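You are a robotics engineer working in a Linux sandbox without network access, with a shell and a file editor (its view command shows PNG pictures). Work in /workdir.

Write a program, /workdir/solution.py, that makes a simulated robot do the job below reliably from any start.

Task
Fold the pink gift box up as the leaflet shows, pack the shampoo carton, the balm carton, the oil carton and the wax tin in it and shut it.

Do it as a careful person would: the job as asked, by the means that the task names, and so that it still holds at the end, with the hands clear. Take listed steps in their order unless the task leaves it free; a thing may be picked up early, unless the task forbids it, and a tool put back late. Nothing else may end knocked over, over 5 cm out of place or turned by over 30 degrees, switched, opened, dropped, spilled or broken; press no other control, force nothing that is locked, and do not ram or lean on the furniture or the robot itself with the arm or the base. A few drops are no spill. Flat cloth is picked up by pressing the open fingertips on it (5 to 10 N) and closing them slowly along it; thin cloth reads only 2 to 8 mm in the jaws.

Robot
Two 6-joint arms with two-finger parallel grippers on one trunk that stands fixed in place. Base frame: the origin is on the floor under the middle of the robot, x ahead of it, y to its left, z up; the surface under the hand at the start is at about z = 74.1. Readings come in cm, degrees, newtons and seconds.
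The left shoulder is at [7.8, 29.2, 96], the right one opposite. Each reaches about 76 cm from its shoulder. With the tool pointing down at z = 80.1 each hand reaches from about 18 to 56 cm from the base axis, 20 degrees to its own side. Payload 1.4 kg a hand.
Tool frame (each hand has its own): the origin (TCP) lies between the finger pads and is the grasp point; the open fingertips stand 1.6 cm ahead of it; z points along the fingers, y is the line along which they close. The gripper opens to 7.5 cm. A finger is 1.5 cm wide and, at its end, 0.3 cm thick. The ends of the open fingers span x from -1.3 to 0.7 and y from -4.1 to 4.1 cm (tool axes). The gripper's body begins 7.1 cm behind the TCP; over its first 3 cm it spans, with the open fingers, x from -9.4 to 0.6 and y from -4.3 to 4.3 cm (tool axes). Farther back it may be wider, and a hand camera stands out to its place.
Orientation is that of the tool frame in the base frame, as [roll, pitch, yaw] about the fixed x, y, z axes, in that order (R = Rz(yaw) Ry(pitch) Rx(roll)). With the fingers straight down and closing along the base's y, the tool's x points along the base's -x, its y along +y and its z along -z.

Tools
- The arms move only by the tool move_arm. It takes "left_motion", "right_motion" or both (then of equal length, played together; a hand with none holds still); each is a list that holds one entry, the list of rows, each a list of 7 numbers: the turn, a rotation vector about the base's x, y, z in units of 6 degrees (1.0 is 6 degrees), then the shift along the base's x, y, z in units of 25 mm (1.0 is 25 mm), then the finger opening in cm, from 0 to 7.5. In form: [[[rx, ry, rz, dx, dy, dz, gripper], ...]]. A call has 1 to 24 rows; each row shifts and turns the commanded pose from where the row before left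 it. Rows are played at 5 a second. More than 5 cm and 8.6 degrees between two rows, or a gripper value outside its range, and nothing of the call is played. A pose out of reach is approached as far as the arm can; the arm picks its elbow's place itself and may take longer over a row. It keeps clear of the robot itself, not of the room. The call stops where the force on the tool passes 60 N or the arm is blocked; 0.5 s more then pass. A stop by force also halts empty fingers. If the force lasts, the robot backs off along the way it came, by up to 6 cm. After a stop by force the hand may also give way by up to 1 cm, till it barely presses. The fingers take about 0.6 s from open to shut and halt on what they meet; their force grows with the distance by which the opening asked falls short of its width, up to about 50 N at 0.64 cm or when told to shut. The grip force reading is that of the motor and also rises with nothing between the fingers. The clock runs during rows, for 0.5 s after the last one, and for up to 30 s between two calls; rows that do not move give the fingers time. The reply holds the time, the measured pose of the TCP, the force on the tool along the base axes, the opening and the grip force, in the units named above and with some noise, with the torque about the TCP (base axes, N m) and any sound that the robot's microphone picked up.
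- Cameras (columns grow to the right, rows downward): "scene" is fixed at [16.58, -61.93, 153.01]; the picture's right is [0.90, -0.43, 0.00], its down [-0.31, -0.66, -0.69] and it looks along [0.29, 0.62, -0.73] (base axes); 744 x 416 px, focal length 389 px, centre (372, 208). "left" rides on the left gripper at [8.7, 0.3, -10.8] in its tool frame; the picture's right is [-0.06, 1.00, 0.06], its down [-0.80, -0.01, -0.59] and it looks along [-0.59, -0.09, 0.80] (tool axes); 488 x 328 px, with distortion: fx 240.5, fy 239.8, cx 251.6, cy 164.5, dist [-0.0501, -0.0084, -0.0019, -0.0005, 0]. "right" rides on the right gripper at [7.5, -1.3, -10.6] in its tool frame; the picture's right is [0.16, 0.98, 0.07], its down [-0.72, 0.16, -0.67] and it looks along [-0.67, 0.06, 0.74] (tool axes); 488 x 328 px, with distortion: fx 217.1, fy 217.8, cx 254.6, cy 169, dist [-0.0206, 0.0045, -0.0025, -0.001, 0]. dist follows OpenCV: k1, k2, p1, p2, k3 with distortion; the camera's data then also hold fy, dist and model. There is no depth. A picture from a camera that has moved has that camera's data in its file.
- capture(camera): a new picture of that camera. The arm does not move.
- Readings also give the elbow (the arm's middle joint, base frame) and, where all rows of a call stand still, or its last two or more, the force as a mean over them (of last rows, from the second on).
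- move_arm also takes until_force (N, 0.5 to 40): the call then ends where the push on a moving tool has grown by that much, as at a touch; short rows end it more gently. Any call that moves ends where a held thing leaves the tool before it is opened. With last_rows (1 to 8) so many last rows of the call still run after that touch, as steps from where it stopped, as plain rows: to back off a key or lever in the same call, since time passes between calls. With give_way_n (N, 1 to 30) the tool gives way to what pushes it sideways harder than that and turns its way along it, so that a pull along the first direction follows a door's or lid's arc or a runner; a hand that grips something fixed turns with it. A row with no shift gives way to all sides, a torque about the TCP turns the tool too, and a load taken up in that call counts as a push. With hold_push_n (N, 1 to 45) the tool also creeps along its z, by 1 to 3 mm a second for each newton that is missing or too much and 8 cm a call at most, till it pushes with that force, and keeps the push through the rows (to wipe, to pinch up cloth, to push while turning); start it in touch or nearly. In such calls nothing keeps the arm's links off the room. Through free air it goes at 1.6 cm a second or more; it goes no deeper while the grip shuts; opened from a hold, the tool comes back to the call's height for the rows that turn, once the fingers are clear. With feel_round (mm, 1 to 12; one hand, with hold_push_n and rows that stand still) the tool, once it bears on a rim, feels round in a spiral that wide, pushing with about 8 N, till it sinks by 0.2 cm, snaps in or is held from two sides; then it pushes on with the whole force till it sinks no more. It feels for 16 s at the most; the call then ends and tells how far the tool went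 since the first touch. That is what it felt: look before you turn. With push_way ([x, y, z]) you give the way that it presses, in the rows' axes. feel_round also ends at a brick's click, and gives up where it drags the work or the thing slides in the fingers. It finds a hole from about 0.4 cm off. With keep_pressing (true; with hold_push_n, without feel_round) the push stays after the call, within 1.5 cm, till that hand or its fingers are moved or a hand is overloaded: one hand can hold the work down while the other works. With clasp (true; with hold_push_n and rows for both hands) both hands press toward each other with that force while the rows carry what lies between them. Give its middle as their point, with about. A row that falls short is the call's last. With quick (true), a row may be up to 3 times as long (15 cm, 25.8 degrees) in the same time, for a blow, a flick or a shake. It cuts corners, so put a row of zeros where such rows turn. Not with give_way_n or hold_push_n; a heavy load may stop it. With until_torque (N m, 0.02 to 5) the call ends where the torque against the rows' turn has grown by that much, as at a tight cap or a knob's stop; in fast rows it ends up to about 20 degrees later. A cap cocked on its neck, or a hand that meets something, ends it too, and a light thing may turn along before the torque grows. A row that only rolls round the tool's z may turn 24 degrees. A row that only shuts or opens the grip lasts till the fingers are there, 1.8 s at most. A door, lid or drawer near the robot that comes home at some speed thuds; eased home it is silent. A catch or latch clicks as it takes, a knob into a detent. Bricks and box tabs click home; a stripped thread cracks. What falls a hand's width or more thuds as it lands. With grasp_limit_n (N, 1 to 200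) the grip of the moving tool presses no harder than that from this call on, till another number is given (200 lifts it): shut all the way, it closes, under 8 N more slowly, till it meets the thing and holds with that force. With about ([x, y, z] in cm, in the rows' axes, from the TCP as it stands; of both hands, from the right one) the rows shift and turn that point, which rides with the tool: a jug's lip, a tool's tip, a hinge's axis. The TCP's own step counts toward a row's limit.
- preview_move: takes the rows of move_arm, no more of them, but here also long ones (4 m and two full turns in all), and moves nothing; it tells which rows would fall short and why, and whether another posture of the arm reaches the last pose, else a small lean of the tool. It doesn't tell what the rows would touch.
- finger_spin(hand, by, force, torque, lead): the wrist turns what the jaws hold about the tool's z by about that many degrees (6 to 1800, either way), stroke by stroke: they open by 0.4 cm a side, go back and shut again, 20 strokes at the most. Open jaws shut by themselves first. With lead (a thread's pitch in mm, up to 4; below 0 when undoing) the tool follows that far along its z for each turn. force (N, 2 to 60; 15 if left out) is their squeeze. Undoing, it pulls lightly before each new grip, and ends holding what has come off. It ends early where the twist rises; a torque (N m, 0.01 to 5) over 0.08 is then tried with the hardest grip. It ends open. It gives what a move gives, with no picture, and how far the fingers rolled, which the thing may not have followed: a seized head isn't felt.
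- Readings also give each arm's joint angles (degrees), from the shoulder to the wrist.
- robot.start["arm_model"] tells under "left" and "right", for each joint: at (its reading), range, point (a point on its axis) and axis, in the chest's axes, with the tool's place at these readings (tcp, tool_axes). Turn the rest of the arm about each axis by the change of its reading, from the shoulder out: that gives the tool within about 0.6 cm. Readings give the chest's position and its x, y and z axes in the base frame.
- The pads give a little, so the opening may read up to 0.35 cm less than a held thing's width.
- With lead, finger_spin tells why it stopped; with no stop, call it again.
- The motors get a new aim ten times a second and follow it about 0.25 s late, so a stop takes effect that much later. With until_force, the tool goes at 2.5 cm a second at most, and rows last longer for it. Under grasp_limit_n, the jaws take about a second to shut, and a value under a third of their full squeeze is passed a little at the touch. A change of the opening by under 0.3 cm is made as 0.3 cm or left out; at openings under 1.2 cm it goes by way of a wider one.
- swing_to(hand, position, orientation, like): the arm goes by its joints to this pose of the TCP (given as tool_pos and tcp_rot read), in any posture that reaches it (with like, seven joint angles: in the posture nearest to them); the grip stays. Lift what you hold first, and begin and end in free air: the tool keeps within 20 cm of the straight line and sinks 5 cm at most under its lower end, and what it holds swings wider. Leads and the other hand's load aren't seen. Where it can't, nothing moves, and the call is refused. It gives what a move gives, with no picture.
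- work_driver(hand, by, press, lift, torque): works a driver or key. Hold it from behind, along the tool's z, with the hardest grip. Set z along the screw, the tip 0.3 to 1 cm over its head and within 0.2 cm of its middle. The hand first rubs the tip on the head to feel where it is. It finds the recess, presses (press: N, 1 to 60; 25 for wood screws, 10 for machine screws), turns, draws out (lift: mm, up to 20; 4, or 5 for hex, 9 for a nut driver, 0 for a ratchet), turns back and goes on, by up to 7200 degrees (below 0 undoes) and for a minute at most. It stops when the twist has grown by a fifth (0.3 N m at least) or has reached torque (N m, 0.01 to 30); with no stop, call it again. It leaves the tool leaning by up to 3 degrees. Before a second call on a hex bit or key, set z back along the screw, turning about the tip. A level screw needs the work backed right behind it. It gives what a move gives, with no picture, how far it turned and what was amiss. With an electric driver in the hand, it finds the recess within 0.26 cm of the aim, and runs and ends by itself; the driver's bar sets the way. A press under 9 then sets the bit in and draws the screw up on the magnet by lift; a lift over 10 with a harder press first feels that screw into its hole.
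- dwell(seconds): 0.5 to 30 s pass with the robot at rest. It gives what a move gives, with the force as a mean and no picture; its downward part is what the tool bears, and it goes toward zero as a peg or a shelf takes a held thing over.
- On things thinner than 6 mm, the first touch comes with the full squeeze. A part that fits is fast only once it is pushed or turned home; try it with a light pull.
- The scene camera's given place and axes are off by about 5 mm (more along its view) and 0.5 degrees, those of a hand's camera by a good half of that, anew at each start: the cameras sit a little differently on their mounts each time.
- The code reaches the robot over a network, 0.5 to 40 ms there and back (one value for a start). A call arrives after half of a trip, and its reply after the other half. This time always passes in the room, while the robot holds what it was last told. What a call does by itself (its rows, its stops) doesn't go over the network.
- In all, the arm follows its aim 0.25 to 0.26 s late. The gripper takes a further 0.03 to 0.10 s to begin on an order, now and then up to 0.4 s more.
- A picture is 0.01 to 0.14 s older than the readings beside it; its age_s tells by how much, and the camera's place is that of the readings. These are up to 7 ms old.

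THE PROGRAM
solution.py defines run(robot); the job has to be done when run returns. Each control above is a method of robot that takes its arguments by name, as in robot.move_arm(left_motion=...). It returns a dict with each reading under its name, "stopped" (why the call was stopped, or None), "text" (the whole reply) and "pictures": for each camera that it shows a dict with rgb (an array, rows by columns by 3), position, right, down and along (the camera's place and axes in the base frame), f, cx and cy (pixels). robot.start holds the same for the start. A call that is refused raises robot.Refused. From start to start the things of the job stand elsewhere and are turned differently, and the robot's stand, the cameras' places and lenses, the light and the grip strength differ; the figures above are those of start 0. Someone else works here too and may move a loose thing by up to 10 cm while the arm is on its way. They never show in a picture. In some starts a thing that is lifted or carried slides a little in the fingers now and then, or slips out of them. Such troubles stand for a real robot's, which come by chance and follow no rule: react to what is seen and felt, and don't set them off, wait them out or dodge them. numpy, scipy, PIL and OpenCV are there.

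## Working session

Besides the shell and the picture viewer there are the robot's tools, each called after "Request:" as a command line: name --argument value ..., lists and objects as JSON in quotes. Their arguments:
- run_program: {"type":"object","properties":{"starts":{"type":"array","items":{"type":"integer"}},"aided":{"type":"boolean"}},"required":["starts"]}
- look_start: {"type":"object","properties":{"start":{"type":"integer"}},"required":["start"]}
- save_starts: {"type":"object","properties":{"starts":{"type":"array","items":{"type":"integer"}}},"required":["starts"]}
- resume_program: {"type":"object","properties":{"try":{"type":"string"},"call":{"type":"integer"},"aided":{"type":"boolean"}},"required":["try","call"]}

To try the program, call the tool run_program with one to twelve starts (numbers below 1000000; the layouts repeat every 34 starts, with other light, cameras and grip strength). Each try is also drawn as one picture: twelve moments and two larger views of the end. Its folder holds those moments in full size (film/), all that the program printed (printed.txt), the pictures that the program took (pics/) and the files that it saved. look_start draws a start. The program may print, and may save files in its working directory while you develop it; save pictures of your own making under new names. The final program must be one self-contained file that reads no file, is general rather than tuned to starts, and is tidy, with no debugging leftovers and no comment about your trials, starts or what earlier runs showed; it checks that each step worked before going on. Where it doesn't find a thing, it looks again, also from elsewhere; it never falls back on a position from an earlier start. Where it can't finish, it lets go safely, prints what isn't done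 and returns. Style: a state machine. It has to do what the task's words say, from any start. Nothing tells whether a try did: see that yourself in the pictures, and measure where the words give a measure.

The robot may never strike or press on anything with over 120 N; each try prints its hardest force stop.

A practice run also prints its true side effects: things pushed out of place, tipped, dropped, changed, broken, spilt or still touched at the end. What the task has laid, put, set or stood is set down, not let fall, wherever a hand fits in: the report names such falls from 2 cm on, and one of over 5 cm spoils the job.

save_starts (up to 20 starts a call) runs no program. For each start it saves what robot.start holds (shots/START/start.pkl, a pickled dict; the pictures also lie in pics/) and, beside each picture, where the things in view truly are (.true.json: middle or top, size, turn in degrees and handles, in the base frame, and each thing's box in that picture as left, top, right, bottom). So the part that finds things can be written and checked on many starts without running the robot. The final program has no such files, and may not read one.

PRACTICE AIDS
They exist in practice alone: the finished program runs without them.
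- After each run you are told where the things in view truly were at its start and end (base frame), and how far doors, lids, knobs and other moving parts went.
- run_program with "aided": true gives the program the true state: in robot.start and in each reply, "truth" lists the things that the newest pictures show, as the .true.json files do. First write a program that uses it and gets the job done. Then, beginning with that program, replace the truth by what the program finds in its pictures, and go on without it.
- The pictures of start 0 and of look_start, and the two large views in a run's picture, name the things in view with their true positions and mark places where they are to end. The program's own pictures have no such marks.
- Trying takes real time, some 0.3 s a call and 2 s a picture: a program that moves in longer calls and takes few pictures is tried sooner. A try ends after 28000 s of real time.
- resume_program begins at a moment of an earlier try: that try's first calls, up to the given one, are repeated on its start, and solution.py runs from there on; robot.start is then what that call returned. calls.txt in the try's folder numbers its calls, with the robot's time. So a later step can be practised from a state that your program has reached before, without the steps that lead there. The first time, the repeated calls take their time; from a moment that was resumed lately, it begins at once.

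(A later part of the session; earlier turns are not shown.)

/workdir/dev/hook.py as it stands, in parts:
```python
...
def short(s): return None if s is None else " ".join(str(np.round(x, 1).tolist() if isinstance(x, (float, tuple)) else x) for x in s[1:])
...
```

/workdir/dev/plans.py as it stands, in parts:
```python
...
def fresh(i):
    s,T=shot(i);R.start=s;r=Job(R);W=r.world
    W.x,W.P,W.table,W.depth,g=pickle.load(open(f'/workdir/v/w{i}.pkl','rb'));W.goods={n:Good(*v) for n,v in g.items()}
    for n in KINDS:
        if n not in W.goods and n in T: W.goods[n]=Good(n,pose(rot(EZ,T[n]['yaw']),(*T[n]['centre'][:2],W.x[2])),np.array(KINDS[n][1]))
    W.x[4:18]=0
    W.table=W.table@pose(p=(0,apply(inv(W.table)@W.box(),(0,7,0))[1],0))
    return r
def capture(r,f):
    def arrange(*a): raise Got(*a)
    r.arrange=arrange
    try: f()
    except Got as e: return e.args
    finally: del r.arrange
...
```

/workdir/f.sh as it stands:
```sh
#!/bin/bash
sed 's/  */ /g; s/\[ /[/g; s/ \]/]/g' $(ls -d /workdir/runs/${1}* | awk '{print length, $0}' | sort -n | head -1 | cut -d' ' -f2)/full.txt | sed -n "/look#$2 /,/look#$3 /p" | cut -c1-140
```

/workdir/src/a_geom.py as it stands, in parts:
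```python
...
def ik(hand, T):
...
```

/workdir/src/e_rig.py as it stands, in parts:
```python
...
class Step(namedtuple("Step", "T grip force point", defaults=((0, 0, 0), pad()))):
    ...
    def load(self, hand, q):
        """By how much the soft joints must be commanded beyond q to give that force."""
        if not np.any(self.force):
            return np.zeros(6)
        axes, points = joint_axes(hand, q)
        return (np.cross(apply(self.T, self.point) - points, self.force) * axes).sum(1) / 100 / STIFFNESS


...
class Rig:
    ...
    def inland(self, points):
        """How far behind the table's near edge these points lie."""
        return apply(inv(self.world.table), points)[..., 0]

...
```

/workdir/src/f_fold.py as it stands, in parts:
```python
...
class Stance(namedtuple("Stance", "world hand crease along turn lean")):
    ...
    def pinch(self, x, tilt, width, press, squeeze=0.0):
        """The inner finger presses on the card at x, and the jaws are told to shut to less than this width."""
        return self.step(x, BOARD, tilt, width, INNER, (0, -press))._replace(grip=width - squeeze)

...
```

```bash
cd /workdir && for s in 1 6 16; do sed 's/  */ /g; s/\[ /[/g' runs/081_start$s/out.txt | sed -n '/press/,$p' | grep -v "F \[[-0-9]* [-0-9]* -\?[01]\] g7.0/0 $" | cut -c1-100; done
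```

```text
 press right [-3.0, 4.0, 0.3] 300 3 7.0 8
 r [-4.6 3.8 0.7] m [-0.3 -0.1 0.4] F [0 1 -7] g6.8/0 box=48.4,-9.2,-7,t0
 r [-5.5 3.7 0.7] m [-0.1 0. 0.4] F [-2 -1 -9] g6.8/0 box=47.4,-9.2,-7,t0
 r [-6.9 3.6 0.7] m [-0.2 0.1 0.4] F [-2 0 -8] g6.8/0 box=46.1,-9.1,-7,t0
 r [-8. 3.6 0.7] m [-0. 0.2 0.4] F [-2 -1 -7] g6.8/1 box=45.0,-9.0,-8,t0
 press right [-3.0, 4.0, 0.3] 120 3 7.0 14
 r [-3.5 6.1 0.8] m [-0.2 1.3 0.5] F [-2 2 -16] g7.1/0 box=45.2,-6.7,-6,t0
 r [-4. 7. 0.8] m [-0.4 1.3 0.5] F [0 3 -16] g7.1/0 box=45.0,-5.9,-5,t0
 r [-4.3 7.8 0.8] m [-0.4 1.3 0.5] F [-1 2 -15] g7.1/0 box=44.9,-5.1,-4,t0
 r [-4.6 8.6 0.8] m [-0.4 1.2 0.5] F [0 3 -14] g7.1/1 box=44.8,-4.4,-3,t0
END call 53 t=71 box=44.8,-4.4,-3,t0
 press left [-3.0, 4.0, 0.3] 0 3 7.0 8
 l [-4.4 4.3 0.3] m [-0.2 0.2 0. ] F [-1 0 -8] g7.0/0 box=49.5,5.1,0,t0
 l [-5.8 4.2 0.3] m [-0.3 0.1 0. ] F [-3 0 -7] g7.0/0 box=48.4,5.1,0,t0
 l [-7. 4.2 0.3] m [-0.3 0.2 0. ] F [-3 1 -6] g7.0/0 box=47.4,5.1,0,t0
 l [-8.4 4.3 0.3] m [-0.4 0.1 0.1] F [-3 0 -6] g7.0/0 box=46.4,5.1,0,t0
 press left [-3.0, 4.0, 0.3] 0 3 7.0 14
 l [-3. 5. 0.4] m [0.1 0.2 0.1] F [0 3 -13] g7.0/2 box=46.5,5.9,1,t0
 l [-3.1 5.9 0.4] m [0.2 0.2 0.1] F [0 5 -11] g7.0/1 box=46.5,6.5,1,t0
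END call 48 t=59 box=46.6,6.7,1,t0
 press right [-3.0, 4.0, 0.3] 270 3 7.0 8
 r [-4.2 4.5 0.6] m [-0. 0.1 0.3] F [-3 1 -8] g7.1/1 box=51.3,-5.9,18,t0
 r [-5.4 4.9 0.6] m [0. 0.1 0.3] F [-3 0 -9] g7.1/1 box=50.1,-5.8,17,t0
 r [-6.4 5.2 0.5] m [0.2 0. 0.2] F [-2 0 -8] g7.1/1 box=49.1,-5.9,17,t0
 r [-7.7 5.6 0.6] m [0.1 0.1 0.3] F [-5 0 -8] g7.1/1 box=47.7,-5.9,16,t0
 press right [-3.0, 4.0, 0.3] 90 3 7.0 14
 r [-2.6 6.1 0.6] m [0.3 1.3 0.3] F [1 3 -14] g7.1/0 box=47.7,-3.8,18,t0
 r [-2.6 7. 0.7] m [0.2 1.3 0.4] F [1 3 -13] g7.1/0 box=47.5,-3.1,19,t0
 r [-2.5 7.9 0.7] m [0.2 1.4 0.4] F [1 3 -14] g7.1/0 box=47.4,-2.2,19,t0
 r [-2.4 8.6 0.7] m [0.1 1.3 0.4] F [-1 2 -13] g7.1/1 box=47.4,-1.5,20,t0
END call 52 t=70 box=47.4,-1.5,20,t0
```

```bash
cd /workdir && cat > /tmp/t.py <<'EOF'
exec(open('/workdir/dev/plans.py').read())
for i in range(34):
    r=fresh(i);W=r.world
    plan=capture(r,r.fold_side)[0]; sc,s=plan()
    if s is None: print(i,'none',W.x[:4].round()); continue
    st=s.pinch(4.74-6.5,28,6,26);q=ik(s.hand,st.T)
    print(i,W.x[[0,1,3]].round(),'inl %.0f'%r.inland(W.x[:3]),'%.1f'%sc,short(s),st.load(s.hand,q).round())
EOF
python3 /tmp/t.py; grep -n "STIFF\|JOINT_LOW\|JOINT_HIGH" src/a_geom.py | head; sed -n 268,278p src/f_fold.py
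```

```text
0 [37.  9. -1.] inl 13 -1.1 ('left', 'side+', 0, -90, 4) [ 0.  8.  5.  9. -9.  3.]
1 [50. -9. -7.] inl 17 -0.8 ('right', 'side-', 3, -90, 26) [ 0.  7.  3. -8.  9. -2.]
2 [43.  0. 31.] inl 21 -0.2 ('left', 'side-', 0, 90, 12) [ 0.  8.  4. -4.  8. -3.]
3 [ 49. -14. -13.] inl 17 -0.5 ('right', 'side-', 0, -90, 26) [ 0.  7.  3. -7.  9. -2.]
4 [ 43. -16.  40.] inl 19 -0.4 ('right', 'side-', 0, 90, 4) [  0.   6.   2. -15.   1.   3.]
5 [ 40.  -8. -11.] inl 17 -0.6 ('right', 'side-', 0, -90, -3) [  0.   6.   2. -15.   2.  -3.]
6 none [51.  5. 74.  0.]
7 [ 43. -13.  -7.] inl 22 -0.2 ('right', 'side-', 0, -90, 4) [  0.   6.   2. -14.   1.  -3.]
8 none [ 53. -15.  73.  36.]
9 [ 49. -18.  15.] inl 21 -11.5 ('right', 'side-', -6, 90, -12) [  0.   7.   2. -13.  10.   4.]
10 [ 49.  -4. -25.] inl 19 -0.5 ('right', 'side-', 0, -90, 26) [ 0.  8.  4.  1. 10. -2.]
11 [44.  3. 13.] inl 21 -0.4 ('left', 'side-', 0, 90, 12) [ 0.  7.  3. -9.  6. -3.]
12 [ 43. -12.  -9.] inl 12 -0.2 ('right', 'side-', 0, -90, 4) [  0.   6.   2. -14.   2.  -3.]
13 [43. -1. 48.] inl 20 -0.2 ('left', 'side-', 0, 90, 12) [ 0.  9.  4.  1.  9. -3.]
14 [40. -4. -9.] inl 15 -0.4 ('right', 'side+', 0, 90, 19) [ 0.  9.  5. 14. -4.  2.]
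15 [43.  0.  1.] inl 20 -1.0 ('left', 'side-', -3, 90, 12) [  0.   7.   3. -11.   5.  -3.]
16 none [52. -6. 75. 18.]
17 [39.  1.  7.] inl 17 -0.8 ('left', 'side+', 6, -90, 4) [ 0.  8.  4.  7. -9.  3.]
18 [ 45. -15.  -1.] inl 23 -0.4 ('right', 'side-', 0, -90, 12) [  0.   6.   2. -13.   2.  -3.]
19 [ 43.   0. -38.] inl 15 -0.2 ('right', 'side-', 0, -90, 12) [ 0.  8.  4. -2.  9. -3.]
20 [44.  4. 37.] inl 22 -0.2 ('left', 'side-', 0, 90, 12) [ 0.  8.  4. -3.  8. -3.]
21 [48. -8.  7.] inl 18 -4.3 ('right', 'side-', 3, -90, 26) [  0.   7.   3. -11.   7.  -2.]
22 [ 44.   9. 172.] inl 12 -0.6 ('left', 'side+', 0, -90, 4) [  0.   6.   2. -12.   7.   3.]
23 [ 49. -11. -15.] inl 14 -0.5 ('right', 'side-', 0, -90, 19) [ 0.  7.  3. -8.  7. -2.]
24 [43. -4. 24.] inl 14 -0.4 ('left', 'side-', 0, 90, 19) [ 0.  9.  4.  0.  9. -2.]
25 [40. -5.  8.] inl 19 -0.9 ('left', 'side+', 6, -90, 19) [ 0.  9.  5. 14. -4.  2.]
26 [43.  1. 26.] inl 17 -0.2 ('left', 'side-', 0, 90, 12) [ 0.  8.  4. -5.  8. -3.]
27 none [ 51. -15.  75.  12.]
28 [ 43. -11. -15.] inl 18 -0.2 ('right', 'side-', 0, -90, 4) [  0.   6.   2. -13.   3.  -3.]
29 [ 41. -14.  41.] inl 16 -0.3 ('right', 'side+', 3, -90, 4) [ 0.  8.  5. 12.  7. -3.]
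30 [48. -3. 21.] inl 21 -0.7 ('left', 'side-', -3, 90, 26) [ 0.  8.  4.  1. 10. -2.]
31 [47. -1. -1.] inl 12 -1.1 ('right', 'side-', 6, -90, 26) [ 0.  7.  3. -8.  9. -2.]
32 [39. -4. 13.] inl 17 -0.9 ('left', 'side+', 6, -90, 12) [ 0.  8.  5.  9. -7.  3.]
33 [45. -7. -1.] inl 16 -0.7 ('right', 'side-', 0, -90, 19) [ 0.  7.  3. -9.  6. -2.]
103:JOINT_LOW = np.array([-148.0, -88.0, 28.0, -88.0, 2.0, -118.0])
104:JOINT_HIGH = np.array([173.0, 118.0, 175.0, 88.0, 178.0, 118.0])
105:STIFFNESS = np.array([80.0, 80.0, 80.0, 10.0, 10.0, 10.0]) * RAD   # N m for each degree
149:    return np.minimum(q - JOINT_LOW, JOINT_HIGH - q).min(-1)
        self.world.x[World.PLACE] = place
        self.world.loosen_box(2, 6)
        arm.relax()
        self.lift(stance.hand)
        self.look()

    def handles(self):
        """The walls that stand, and by which the box can be drawn."""
        return [name for name in (*SIDES, "front") if abs(self.world.angle(name) - 90) < 16]

    def drag(self, place):
```

```bash
cd /workdir && cat > dev/cr.py <<'EOF'
import re,glob,sys
for f in sorted(sum([glob.glob(f'/workdir/runs/{r}*/full.txt') for r in sys.argv[1:]],[])):
    L=[re.sub(' +',' ',l).strip().replace('[ ','[').replace(' ]',']') for l in open(f)]
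    for i,l in enumerate(L):
        if l.startswith('crack'):
            seg=[]
            for m in L[i+1:i+22]:
                if m.startswith(('crack','ratchet','SETB')): break
                g=re.match(r'[lr] \[(.*?)\] m \[(.*?)\] F \[(.*?)\] g([\d.]+)/(\d+)(.*)',m)
                if g and int(g[3].split()[2])<-15: seg.append(g)
            k=[j for j,g in enumerate(seg) if float(g[4])<7.25]
            if not k or k[0]+1>=len(seg): continue
            k=k[0];a=seg[k];b=seg[k+1];ax=0 if 'side' in l else 1
            print(f.split('/')[-2][:3]+f.split('/')[-2][9:],l[6],*l.split()[2:6],'n',k,'F',*[g[3].split()[ax] for g in seg[:k+2]],'z',a[1].split()[2],f'g{a[4]}/{a[5]}',f'g{b[4]}/{b[5]}','m',b[2].split()[ax],re.sub('box=.*','',b[6]))
EOF
python3 dev/cr.py 079 080
```

```text
0790 l side+ 0 -90 4 n 3 F 7 5 1 -1 -6 z 0.2 g6.8/12 g5.3/0 m -1.2  
0790 l side+ 0 -90 4 n 2 F 6 2 0 -7 z 0.2 g6.8/8 g5.4/0 m -1.  s+=8 
0790 l side+ 0 -90 4 n 3 F 7 5 0 0 -9 z 0.2 g6.8/11 g5.5/6 m -0.9  s+=43
0790 l side- 6 90 -3 n 1 F 0 1 6 z 0.2 g6.8/11 g5.4/0 m 0.5 
0790 l side- 6 90 -3 n 1 F -1 1 5 z 0.3 g6.8/9 g5.6/0 m 0.6  
0790 l side- 6 90 -3 n 1 F -1 -2 6 z 0.2 g6.8/9 g5.5/0 m 0.6 
0790 l side- 6 90 -3 n 1 F -2 -1 7 z 0.2 g6.8/10 g5.4/0 m 0.7 
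0790 l side- 6 90 -3 n 2 F -5 -1 -1 7 z 0.2 g6.8/11 g5.3/0 m 0.6  s-=5
0790 l side- 6 90 -3 n 1 F -1 0 8 z 0.2 g6.8/6 g5.8/10 m 0.5  s-=36
0790 l rim -1.5 90 12 n 2 F -5 -1 0 8 z 0.3 g6.8/11 g5.5/7 m -0.2  inner=20 rim=19
0791 r side- 3 -90 26 n 2 F -4 1 1 5 z 0.1 g6.8/12 g5.3/0 m 3.  
0791 r side- 3 -90 26 n 2 F -7 -1 0 6 z 0.1 g6.8/14 g5.4/0 m 2.3  
0791 r side- 3 -90 26 n 3 F -9 -5 -1 -1 9 z 0.1 g6.9/15 g5.7/7 m 0.9  s-=32 
0791 r side- 3 -90 26 n 3 F -7 -4 0 0 5 z 0.1 g6.8/14 g5.5/7 m 0.6  s-=45
0791 r side- 3 -90 26 n 2 F -9 -3 -1 0 z 0. g6.7/3 g5.4/8 m 2.7  s-=53 
07910 r side- 0 -90 26 n 1 F -3 -1 7 z 0.2 g6.9/15 g5.3/0 m 0.5  s-=30 
07910 r side- 0 -90 26 n 1 F -3 0 8 z 0.1 g6.8/9 g5.6/8 m 0.6  s-=42 
07910 r side+ 0 90 26 n 2 F 4 1 1 -6 z 0.3 g7.1/27 g5.3/0 m -0.7  s+=31 
07910 r side+ 0 90 26 n 1 F 3 1 -8 z 0.6 g6.7/9 g5.6/0 m -0.5  s+=33 
07910 r rim -1.5 90 12 n 2 F -8 -3 -3 5 z 0.3 g7.0/21 g5.5/0 m 0.4  
07910 r rim -1.5 90 12 n 2 F -7 -3 -1 4 z 0. g6.8/7 g5.5/12 m 0.5  inner=7 rim=37 
07910 l flap -3 -90 4 n 2 F 5 0 2 -7 z 0.3 g6.9/14 g5.7/9 m -0.3  flap=44
07910 l wing+ 2 -90 12 n 2 F 2 1 0 2 z 0.6 g6.8/14 g5.5/6 m 0.  w+=44
07910 l wing- 0 90 4 n 1 F -1 0 -1 z 0.2 g7.0/21 g5.3/0 m -0.1  w-=45
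07911 l side- 0 90 12 n 1 F -2 -3 8 z 0.4 g6.9/14 g5.7/17 m 0.6  s-=33
07911 l side+ 6 -90 19 n 2 F 8 -1 2 -5 z 0.7 g6.7/8 g5.4/0 m -0.8  
07911 l side+ 6 -90 19 n 2 F 6 4 0 -7 z 0.7 g6.8/12 g5.6/12 m -0.9  s+=34 
07911 r rim -1.5 90 12 n 2 F -8 -3 -1 5 z 0.2 g6.9/18 g5.7/13 m 0.6  inner=25 rim=13 
07911 l flap 0 -90 4 n 2 F 7 3 3 -7 z 0.5 g6.8/12 g5.5/0 m -0.1  flap=42
07911 l wing+ 2 -90 4 n 4 F 0 1 1 2 3 0 z 0.6 g7.0/24 g5.6/4 m -0.1  w+=42
07911 l wing- -2 -90 -3 n 3 F -1 2 1 -1 -1 z 0.1 g6.8/11 g5.6/10 m 0.  w-=44 flap=76
07912 r side- 0 -90 4 n 1 F 1 1 5 z 0.2 g6.9/16 g5.6/13 m 0.5  s-=36 
07912 r side- 0 -90 4 n 1 F -1 1 7 z 0.3 g6.6/0 g5.6/6 m 0.7  s-=52
07912 r side+ -6 -90 4 n 2 F 7 4 2 -11 z 0.2 g6.8/7 g5.6/2 m -0.5  s+=34
07912 r rim -1.5 90 12 n 2 F -4 0 -2 6 z 0.1 g6.9/12 g5.6/12 m 0.5  inner=24 rim=15
07912 l flap 0 -90 4 n 2 F 6 1 1 -8 z 0.2 g6.8/13 g5.6/1 m -0.3  flap=42
07912 l wing+ 2 -90 4 n 2 F 1 1 0 0 z 0.7 g6.9/12 g5.6/5 m 0.2  w+=44
07912 l wing- -2 90 19 n 1 F 1 0 -1 z 0.1 g7.0/21 g5.5/0 m -0.  w-=49
0794 r side+ 0 -90 12 n 4 F 10 5 6 1 0 -7 z 0.5 g6.9/16 g5.8/15 m -0.7  s+=36
0794 r side- 0 90 4 n 3 F -7 -5 -2 0 8 z 0. g6.8/14 g5.7/14 m 0.4  s-=35
0794 r rim -1.5 90 12 n 2 F -5 -2 -1 5 z 0.3 g6.9/13 g5.7/15 m 0.5  rim=13 inner=27
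0794 l flap 0 -90 4 n 1 F 4 3 -6 z 0.1 g6.8/12 g5.7/14 m -0.4  flap=44
0794 l wing+ 2 -90 4 n 2 F 0 1 1 0 z 0.4 g6.9/14 g5.6/10 m -0.4  w+=45
0794 l wing- -2 90 4 n 2 F 1 0 0 0 z -0. g6.8/8 g5.7/7 m 0.2  w-=44
0798 l side- -6 90 26 n 1 F 1 1 6 z 0.3 g6.9/17 g5.7/9 m 0.2  s-=38
0798 l side+ 6 -90 26 n 1 F 1 2 -6 z 0.5 g6.8/14 g5.7/7 m -0.7  s+=33
0798 r rim -1.5 90 12 n 1 F -3 0 6 z -0. g6.8/9 g5.6/9 m 0.6  rim=16 inner=22
0798 l flap 0 -90 12 n 2 F 5 2 2 -6 z 0.3 g6.8/11 g5.5/6 m -0.3  flap=42
0798 l wing- -2 90 19 n 1 F 1 1 0 z -0. g6.9/18 g5.4/0 m -0.1  w-=50
0799 r side- -6 -90 26 n 3 F -6 -4 -3 -1 7 z 0. g7.0/19 g5.7/16 m 0.6  s-=36 
0799 r rim 0 90 19 n 2 F -5 -1 -2 7 z -0. g6.8/11 g5.6/14 m 0.7  rim=14 inner=26 
0799 l flap 0 -90 4 n 2 F 5 0 2 -6 z 0.1 g6.9/14 g5.4/0 m -0.6  flap=41 
0799 l wing+ 2 -90 19 n 2 F 1 3 1 2 z 0.2 g6.9/15 g5.6/7 m -0.4  w+=44
0799 l wing- 0 90 4 n 1 F 0 1 -1 z 0.3 g6.9/14 g5.6/6 m -0.  w-=48
0800 l rim -1.5 90 12 n 2 F -8 2 0 10 z 0.3 g6.8/11 g5.5/4 m -0.3  inner=24 rim=15
0800 r rim -1.5 90 12 n 2 F -9 0 -2 9 z 0.3 g6.8/12 g5.5/5 m 0.6  inner=28 rim=15
```

```bash
cd /workdir && grep -h -B2 -A2 "blocked" runs/079*/full.txt | sed 's/  */ /g; s/\[ /[/g' | cut -c1-150; ./f.sh 079_start10 76 81 | cut -c1-110
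```

```text
 r [6.9 -0.2 0.2] m [0.1 -0.2 -0.1] F [2 -2 -29] g7.4/0 
 r [7.1 -0.1 0.4] m [0.3 -0.1 0.2] F [0 -1 -29] g6.8/10 box=45.1,0.7,-27,t0
 >> stopped in row 22 (right hand): the arm was blocked (hand on something outside); the commanded pose is now the measured one
 r [8. 0. 0.6] m [-0.3 0. 0.3] F [1 1 0] g5.3/0 s+=16 box=44.7,1.0,-28,t0
SETBACK the right arm was stopped play ['fold_side', 'crease', 'f']
--
 l [5.4 22. 0.5] m [-0. 0.2 0.2] F [4 -1 -28] g7.4/0 
 l [5.4 22. 0.5] m [-0.1 0.2 0.2] F [3 0 -29] g6.8/11 
 >> stopped in row 22 (left hand): the arm was blocked (hand on something outside); the commanded pose is now the measured one
 l [6.9 21.5 0.9] m [0.3 -0.3 0.6] F [1 -1 -2] g5.5/0 lid=3 w+=10
SETBACK the left arm was stopped play ['fold_tucks', 'crease', 'f']
--
 l [5.3 24. 0.5] m [-0.1 0.2 0.2] F [0 2 -27] g7.4/0 
 l [5.4 24. 0.5] m [-0. 0.2 0.2] F [0 1 -28] g6.9/15 
 >> stopped in row 21 (left hand): the arm was blocked (hand on something outside); the commanded pose is now the measured one
 l [6.7 23.7 0.7] m [0.1 -0.1 0.4] F [1 0 -1] g5.4/0 w+=24
SETBACK the left arm was stopped play ['fold_tucks', 'crease', 'f']
--
 r [6.8 -3. 0.4] m [-0. -0. 0.1] F [4 0 -27] g7.3/0 
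 r [7.1 -3.1 0.4] m [0.3 -0.1 0.1] F [1 0 -26] g6.8/9 
 >> stopped in row 21 (right hand): the arm was blocked (hand on something outside); the commanded pose is now the measured one
 r [8.1 -2.9 0.5] m [-0.2 0.1 0.2] F [2 0 -1] g5.5/0 s+=12 box=44.9,-16.4,-7,t0
SETBACK the right arm was stopped play ['fold_side', 'crease', 'f']
 look#76 c678 lrs 0.84 [0.3 -0.1 -0. -0.5] back:88/89 lid:23/22 flap:16/23
 l [0. 32. 10.5] m [0. -0.1 -0.] F [1 1 0] g0.2/0 back=41 lid=26 flap=13
 look#77 c683 lrs 0.79 [0.3 -0.1 -0. -0.5] back:37/41 lid:31/26
 l [-0. 32. 10.2] m [-0. 0. -0.1] F [0 0 -1] g0.2/0 
 r [-3.3 -2.6 0.3] m [-0. -0. -0.1] F [-2 -1 1] g3.0/0 
 r [-3.2 -2.7 7.7] m [0.1 -0.1 0.1] F [0 1 0] g3.0/0 
CK raise_back c686 t=972 inner=94 rim=85 fe-=90 front=89 s-=89 be-=92 fe+=90 back=41 s+=89 lid=26 be+=92 flap=
 cpu 9
== fold_tucks
 l [-4.9 41.8 17.4] m [-0. -0. -0.] F [0 0 1] g0.2/0 
 r [-0.1 -3.2 7.4] m [-0.1 -0.2 -0.1] F [0 0 1] g5.8/0 
 l [1.9 18.1 18.] m [-0.1 -0. 0.2] F [2 -2 0] g7.5/0 lid=31 flap=16
 look#78 c692 lrs 0.60 [0.4 -0.1 -0. -0.6] 
 press right [0.0, -3.0, 0.3] 90 20 6.0 12
 r [-0.1 -3. 1.3] m [-0.1 -0. 0.1] F [0 0 0] g5.8/0 
 r [-0. -3. 0.5] m [-0. -0. 0.2] F [1 0 -15] g5.8/0 
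 bear_down left flap -2 -90 4
 l [2. 24.9 2.4] m [-0. -0.1 -0.1] F [-2 1 1] g7.5/0 lid=26
 ratchet left flap -2 -90 4 3.8 102
 l [2.1 24.9 1.2] m [0.1 -0. 0.1] F [0 0 0] g7.5/0 
 l [2. 25. 0.1] m [-0. 0.1 -0.2] F [1 6 -26] g7.4/0 
 l [2. 25.4 0.1] m [-0. 0.5 -0.2] F [1 2 -25] g7.2/7 
 l [1.9 24.5 0.1] m [-0.1 -0.4 -0.2] F [1 -1 -24] g5.5/0 
 >> the left forearm leant on something, up to 7 N
 l [1.9 24.5 0.] m [-0.1 -0.4 -0.2] F [3 -3 -19] g3.7/0 back=8 lid=76
 >> the left forearm leant on something, up to 16 N
 l [2.1 24.9 0.5] m [0.1 -0.3 0.] F [6 -10 -14] g2.9/0 back=0 lid=92
 >> the left forearm leant on something, up to 14 N
 l [2.1 24.6 0.3] m [0.1 -0.3 0.] F [2 -2 -21] g3.5/0 back=5 lid=85
 l [2.2 24.7 0.2] m [0.2 -0.2 -0.1] F [-1 2 -22] g7.4/0 back=21 lid=49
 l [1.9 25.2 2.5] m [-0.1 0. -0.] F [1 0 0] g7.5/0 back=24
 l [2. 25.9 3.] m [-0. 0. -0.] F [-1 0 1] g7.5/0 back=18 lid=43
 look#79 c708 ls 0.26 [0.5 -0.2 -0. -3.2] back:6/18 lid:1/43 flap:100/16
 l [1.9 29.2 14.5] m [-0. 0. -0.] F [2 -1 0] g7.5/0 
 r [0.3 -3. 0.8] m [0.4 0. 0.3] F [-2 -1 1] g5.8/0 
 r [0.4 -2.9 7.6] m [0.1 0.1 0.] F [1 0 -1] g5.8/0 
 look#80 c714 lrs 0.77 [0.4 -0.1 -0. -0.4] back:23/18 lid:30/43 flap:101/16
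 l [9.1 17.5 17.9] m [-0.1 0.2 0.2] F [2 -1 0] g7.5/0 box=39.3,-8.6,1,t0
 look#81 c718 lrs 0.83 [0.3 -0.1 -0. -0.5] flap:101/16
```

```bash
cd /workdir && for s in 4 9; do sed 's/  */ /g; s/\[ /[/g; s/ \]/]/g' runs/079_start$s/full.txt | sed -n '/CK pack/,$p' | grep -A9 "raise_lid\|CK pack" | grep -v "cpu\|^--" | head -24 | cut -c1-170; echo; done; grep -h "CK pack" runs/079*/out.txt | grep -o "back=[0-9]*\| lid=[0-9]*\|flap=[0-9]*\|w[+-]=[0-9]*" | tr '\n' ' '
```

```text
CK pack c799 t=1116 s-=90 be-=92 fe-=90 back=1 front=89 w-=91 rim=83 inner=96 s+=89 fe+=90 w+=96 be+=98 flap=58 box=39.3,-16.7,-6,t0
== shut
 l [0.3 30.5 8.1] m [0.3 0. 0.6] F [0 0 1] g0.3/0 
 r [1. -12.4 8.1] m [-0.1 -0. -0.] F [1 0 0] g0.2/0 
 look#93 c804 lrs 0.85 [-0.6 0.5 0.1 0.3] 
 r [1.9 -9.7 1.1] m [-0.1 -0. 0.1] F [1 1 0] g0.2/0 
 r [1.9 -9.6 1.1] m [-0.1 0.1 0.1] F [1 0 -1] g0.2/0 
 r [2.3 -9.1 0.3] m [0.3 -0.3 0.1] F [-1 2 -11] g0.1/0 
 raise_lid left back 0 -90 35 lid 28.2
 l [-0.3 30.3 7.5] m [-0.3 -0. -0.1] F [0 1 0] g0.3/0 
 l [1.2 31. 2.] m [1.2 0.7 1.2] F [2 -4 -3] g0.3/0 lid=-2 flap=30 box=39.3,-17.3,-9,t0
 l [1.3 31.2 1.5] m [1.3 0.9 0.7] F [1 -4 -5] g0.3/0 flap=23
 l [1.4 31.3 1.3] m [1.4 1. 0.5] F [0 -6 -4] g0.3/0 flap=18
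 l [1.1 31.5 0.3] m [1.1 1.2 0.] F [0 -6 -8] g0.3/0 flap=4
 l [-0.9 19.4 12.9] m [-0.9 -0.5 -0.5] F [1 -3 -1] g0.2/0 lid=5 flap=126 box=38.7,-18.4,-6,t0
 l [-2.1 13.7 1.7] m [-2.1 -0.7 -1.3] F [0 0 -1] g0.2/0 back=5 lid=-1 flap=70
 l [-2.6 5.3 5.9] m [-2.6 -1.6 -0.9] F [1 -1 0] g0.2/0 
 look#94 c819 lrs 0.82 [-0.5 0.5 0.1 1.5] back:6/5 lid:-1/-1 flap:59/70
 raise_lid left back 0 -90 35 lid 28.2
 l [-0.3 30.4 7.5] m [-0.3 0. -0.1] F [0 1 -2] g0.1/0 
 l [-0.1 30.5 0.7] m [-0.1 0.1 -0.1] F [0 0 -2] g0.1/0 
 l [0.2 30.4 0.9] m [0.2 0. 0.1] F [1 0 0] g0.1/0 
 l [0.1 30.3 0.9] m [0.1 -0.1 0.1] F [-1 -1 -1] g0.1/0 
 l [-0.4 30.4 0.2] m [-0.4 0.1 -0.1] F [2 -3 -5] g0.1/0 

CK pack c903 t=1286 w-=95 s-=89 flap=58 be-=92 fe-=90 front=90 back=2 rim=80 inner=99 w+=95 be+=94 s+=89 fe+=90 box=38.7,-16.9,21,t0
== shut
 drag [42.2 -16. 22.]
 l [14.8 50.7 18.3] m [0.8 0.2 0.9] F [0 1 -1] g5.7/0 
 r [9.4 0.1 7.4] m [0.2 0.1 -0.1] F [5 0 0] g3.5/0 
 look#106 c907 rs 0.86 [-0.6 0.9 0.1 1.6] 
 r [9.1 0.1 5.8] m [-0.2 0.1 -0.] F [1 0 -1] g3.5/0 
 r [9. 0.1 5.7] m [-0.2 0.1 -0.1] F [2 0 0] g3.5/0 
 r [9.2 0.1 5.7] m [-0.1 0.1 -0.1] F [1 1 -1] g3.5/0 
 raise_lid left back -2 -90 4 lid 28.2
 l [2.6 30. 8.] m [0.6 -0.3 0.4] F [0 0 0] g0.3/0 
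 l [2.5 28.2 3.8] m [0.5 -2.1 3.] F [1 -2 -11] g0.3/3 flap=88
 l [2.5 28.2 3.8] m [0.5 -2.2 3.] F [1 -2 -12] g0.3/4 
 l [2.5 27.9 3.8] m [0.5 -2.4 3.] F [1 -2 -14] g0.3/4 flap=91
 l [2.4 27.5 3.8] m [0.4 -2.8 3.5] F [0 0 -18] g0.4/7 flap=98
 l [0.6 21.1 14.3] m [-1.4 1.1 -2.5] F [0 -3 -1] g0.3/0 flap=104 lid=8 box=42.2,-17.5,21,t0
 l [2.5 14.7 2.6] m [0.5 0.3 -0.5] F [-1 0 -3] g0.2/1 flap=126 lid=0 back=0 w+=72
 l [1.3 7.8 4.5] m [-0.7 0.9 -2.3] F [0 -1 -1] g0.2/0 
 look#109 c939 lrs 0.77 [-0.6 1. 0.1 1.2] flap:59/126 lid:2/0 back:3/1 w+:92/76
 raise_lid left back -2 -90 4 lid 28.2
 l [1.9 30.5 7.5] m [-0.1 0.2 -0.1] F [1 1 1] g0.2/0 
 l [1.8 30.5 0.9] m [-0.2 0.2 0.1] F [1 1 0] g0.2/0 
 l [1.7 30.5 0.7] m [-0.3 0.2 -0.1] F [1 0 0] g0.2/0 
 l [2. 30.4 0.8] m [-0. 0.1 0.] F [1 -1 0] g0.2/0 

w-=96 back=2  lid=6 flap=17 w+=94 w-=99  lid=5 back=1 flap=66 w+=90 flap=57 w-=96  lid=5 back=2 w+=95 back=1 w-=91 w+=96 flap=58 flap=55  lid=5 w-=97 w+=95 back=2 w-=95 flap=58 back=2 w+=95 
```

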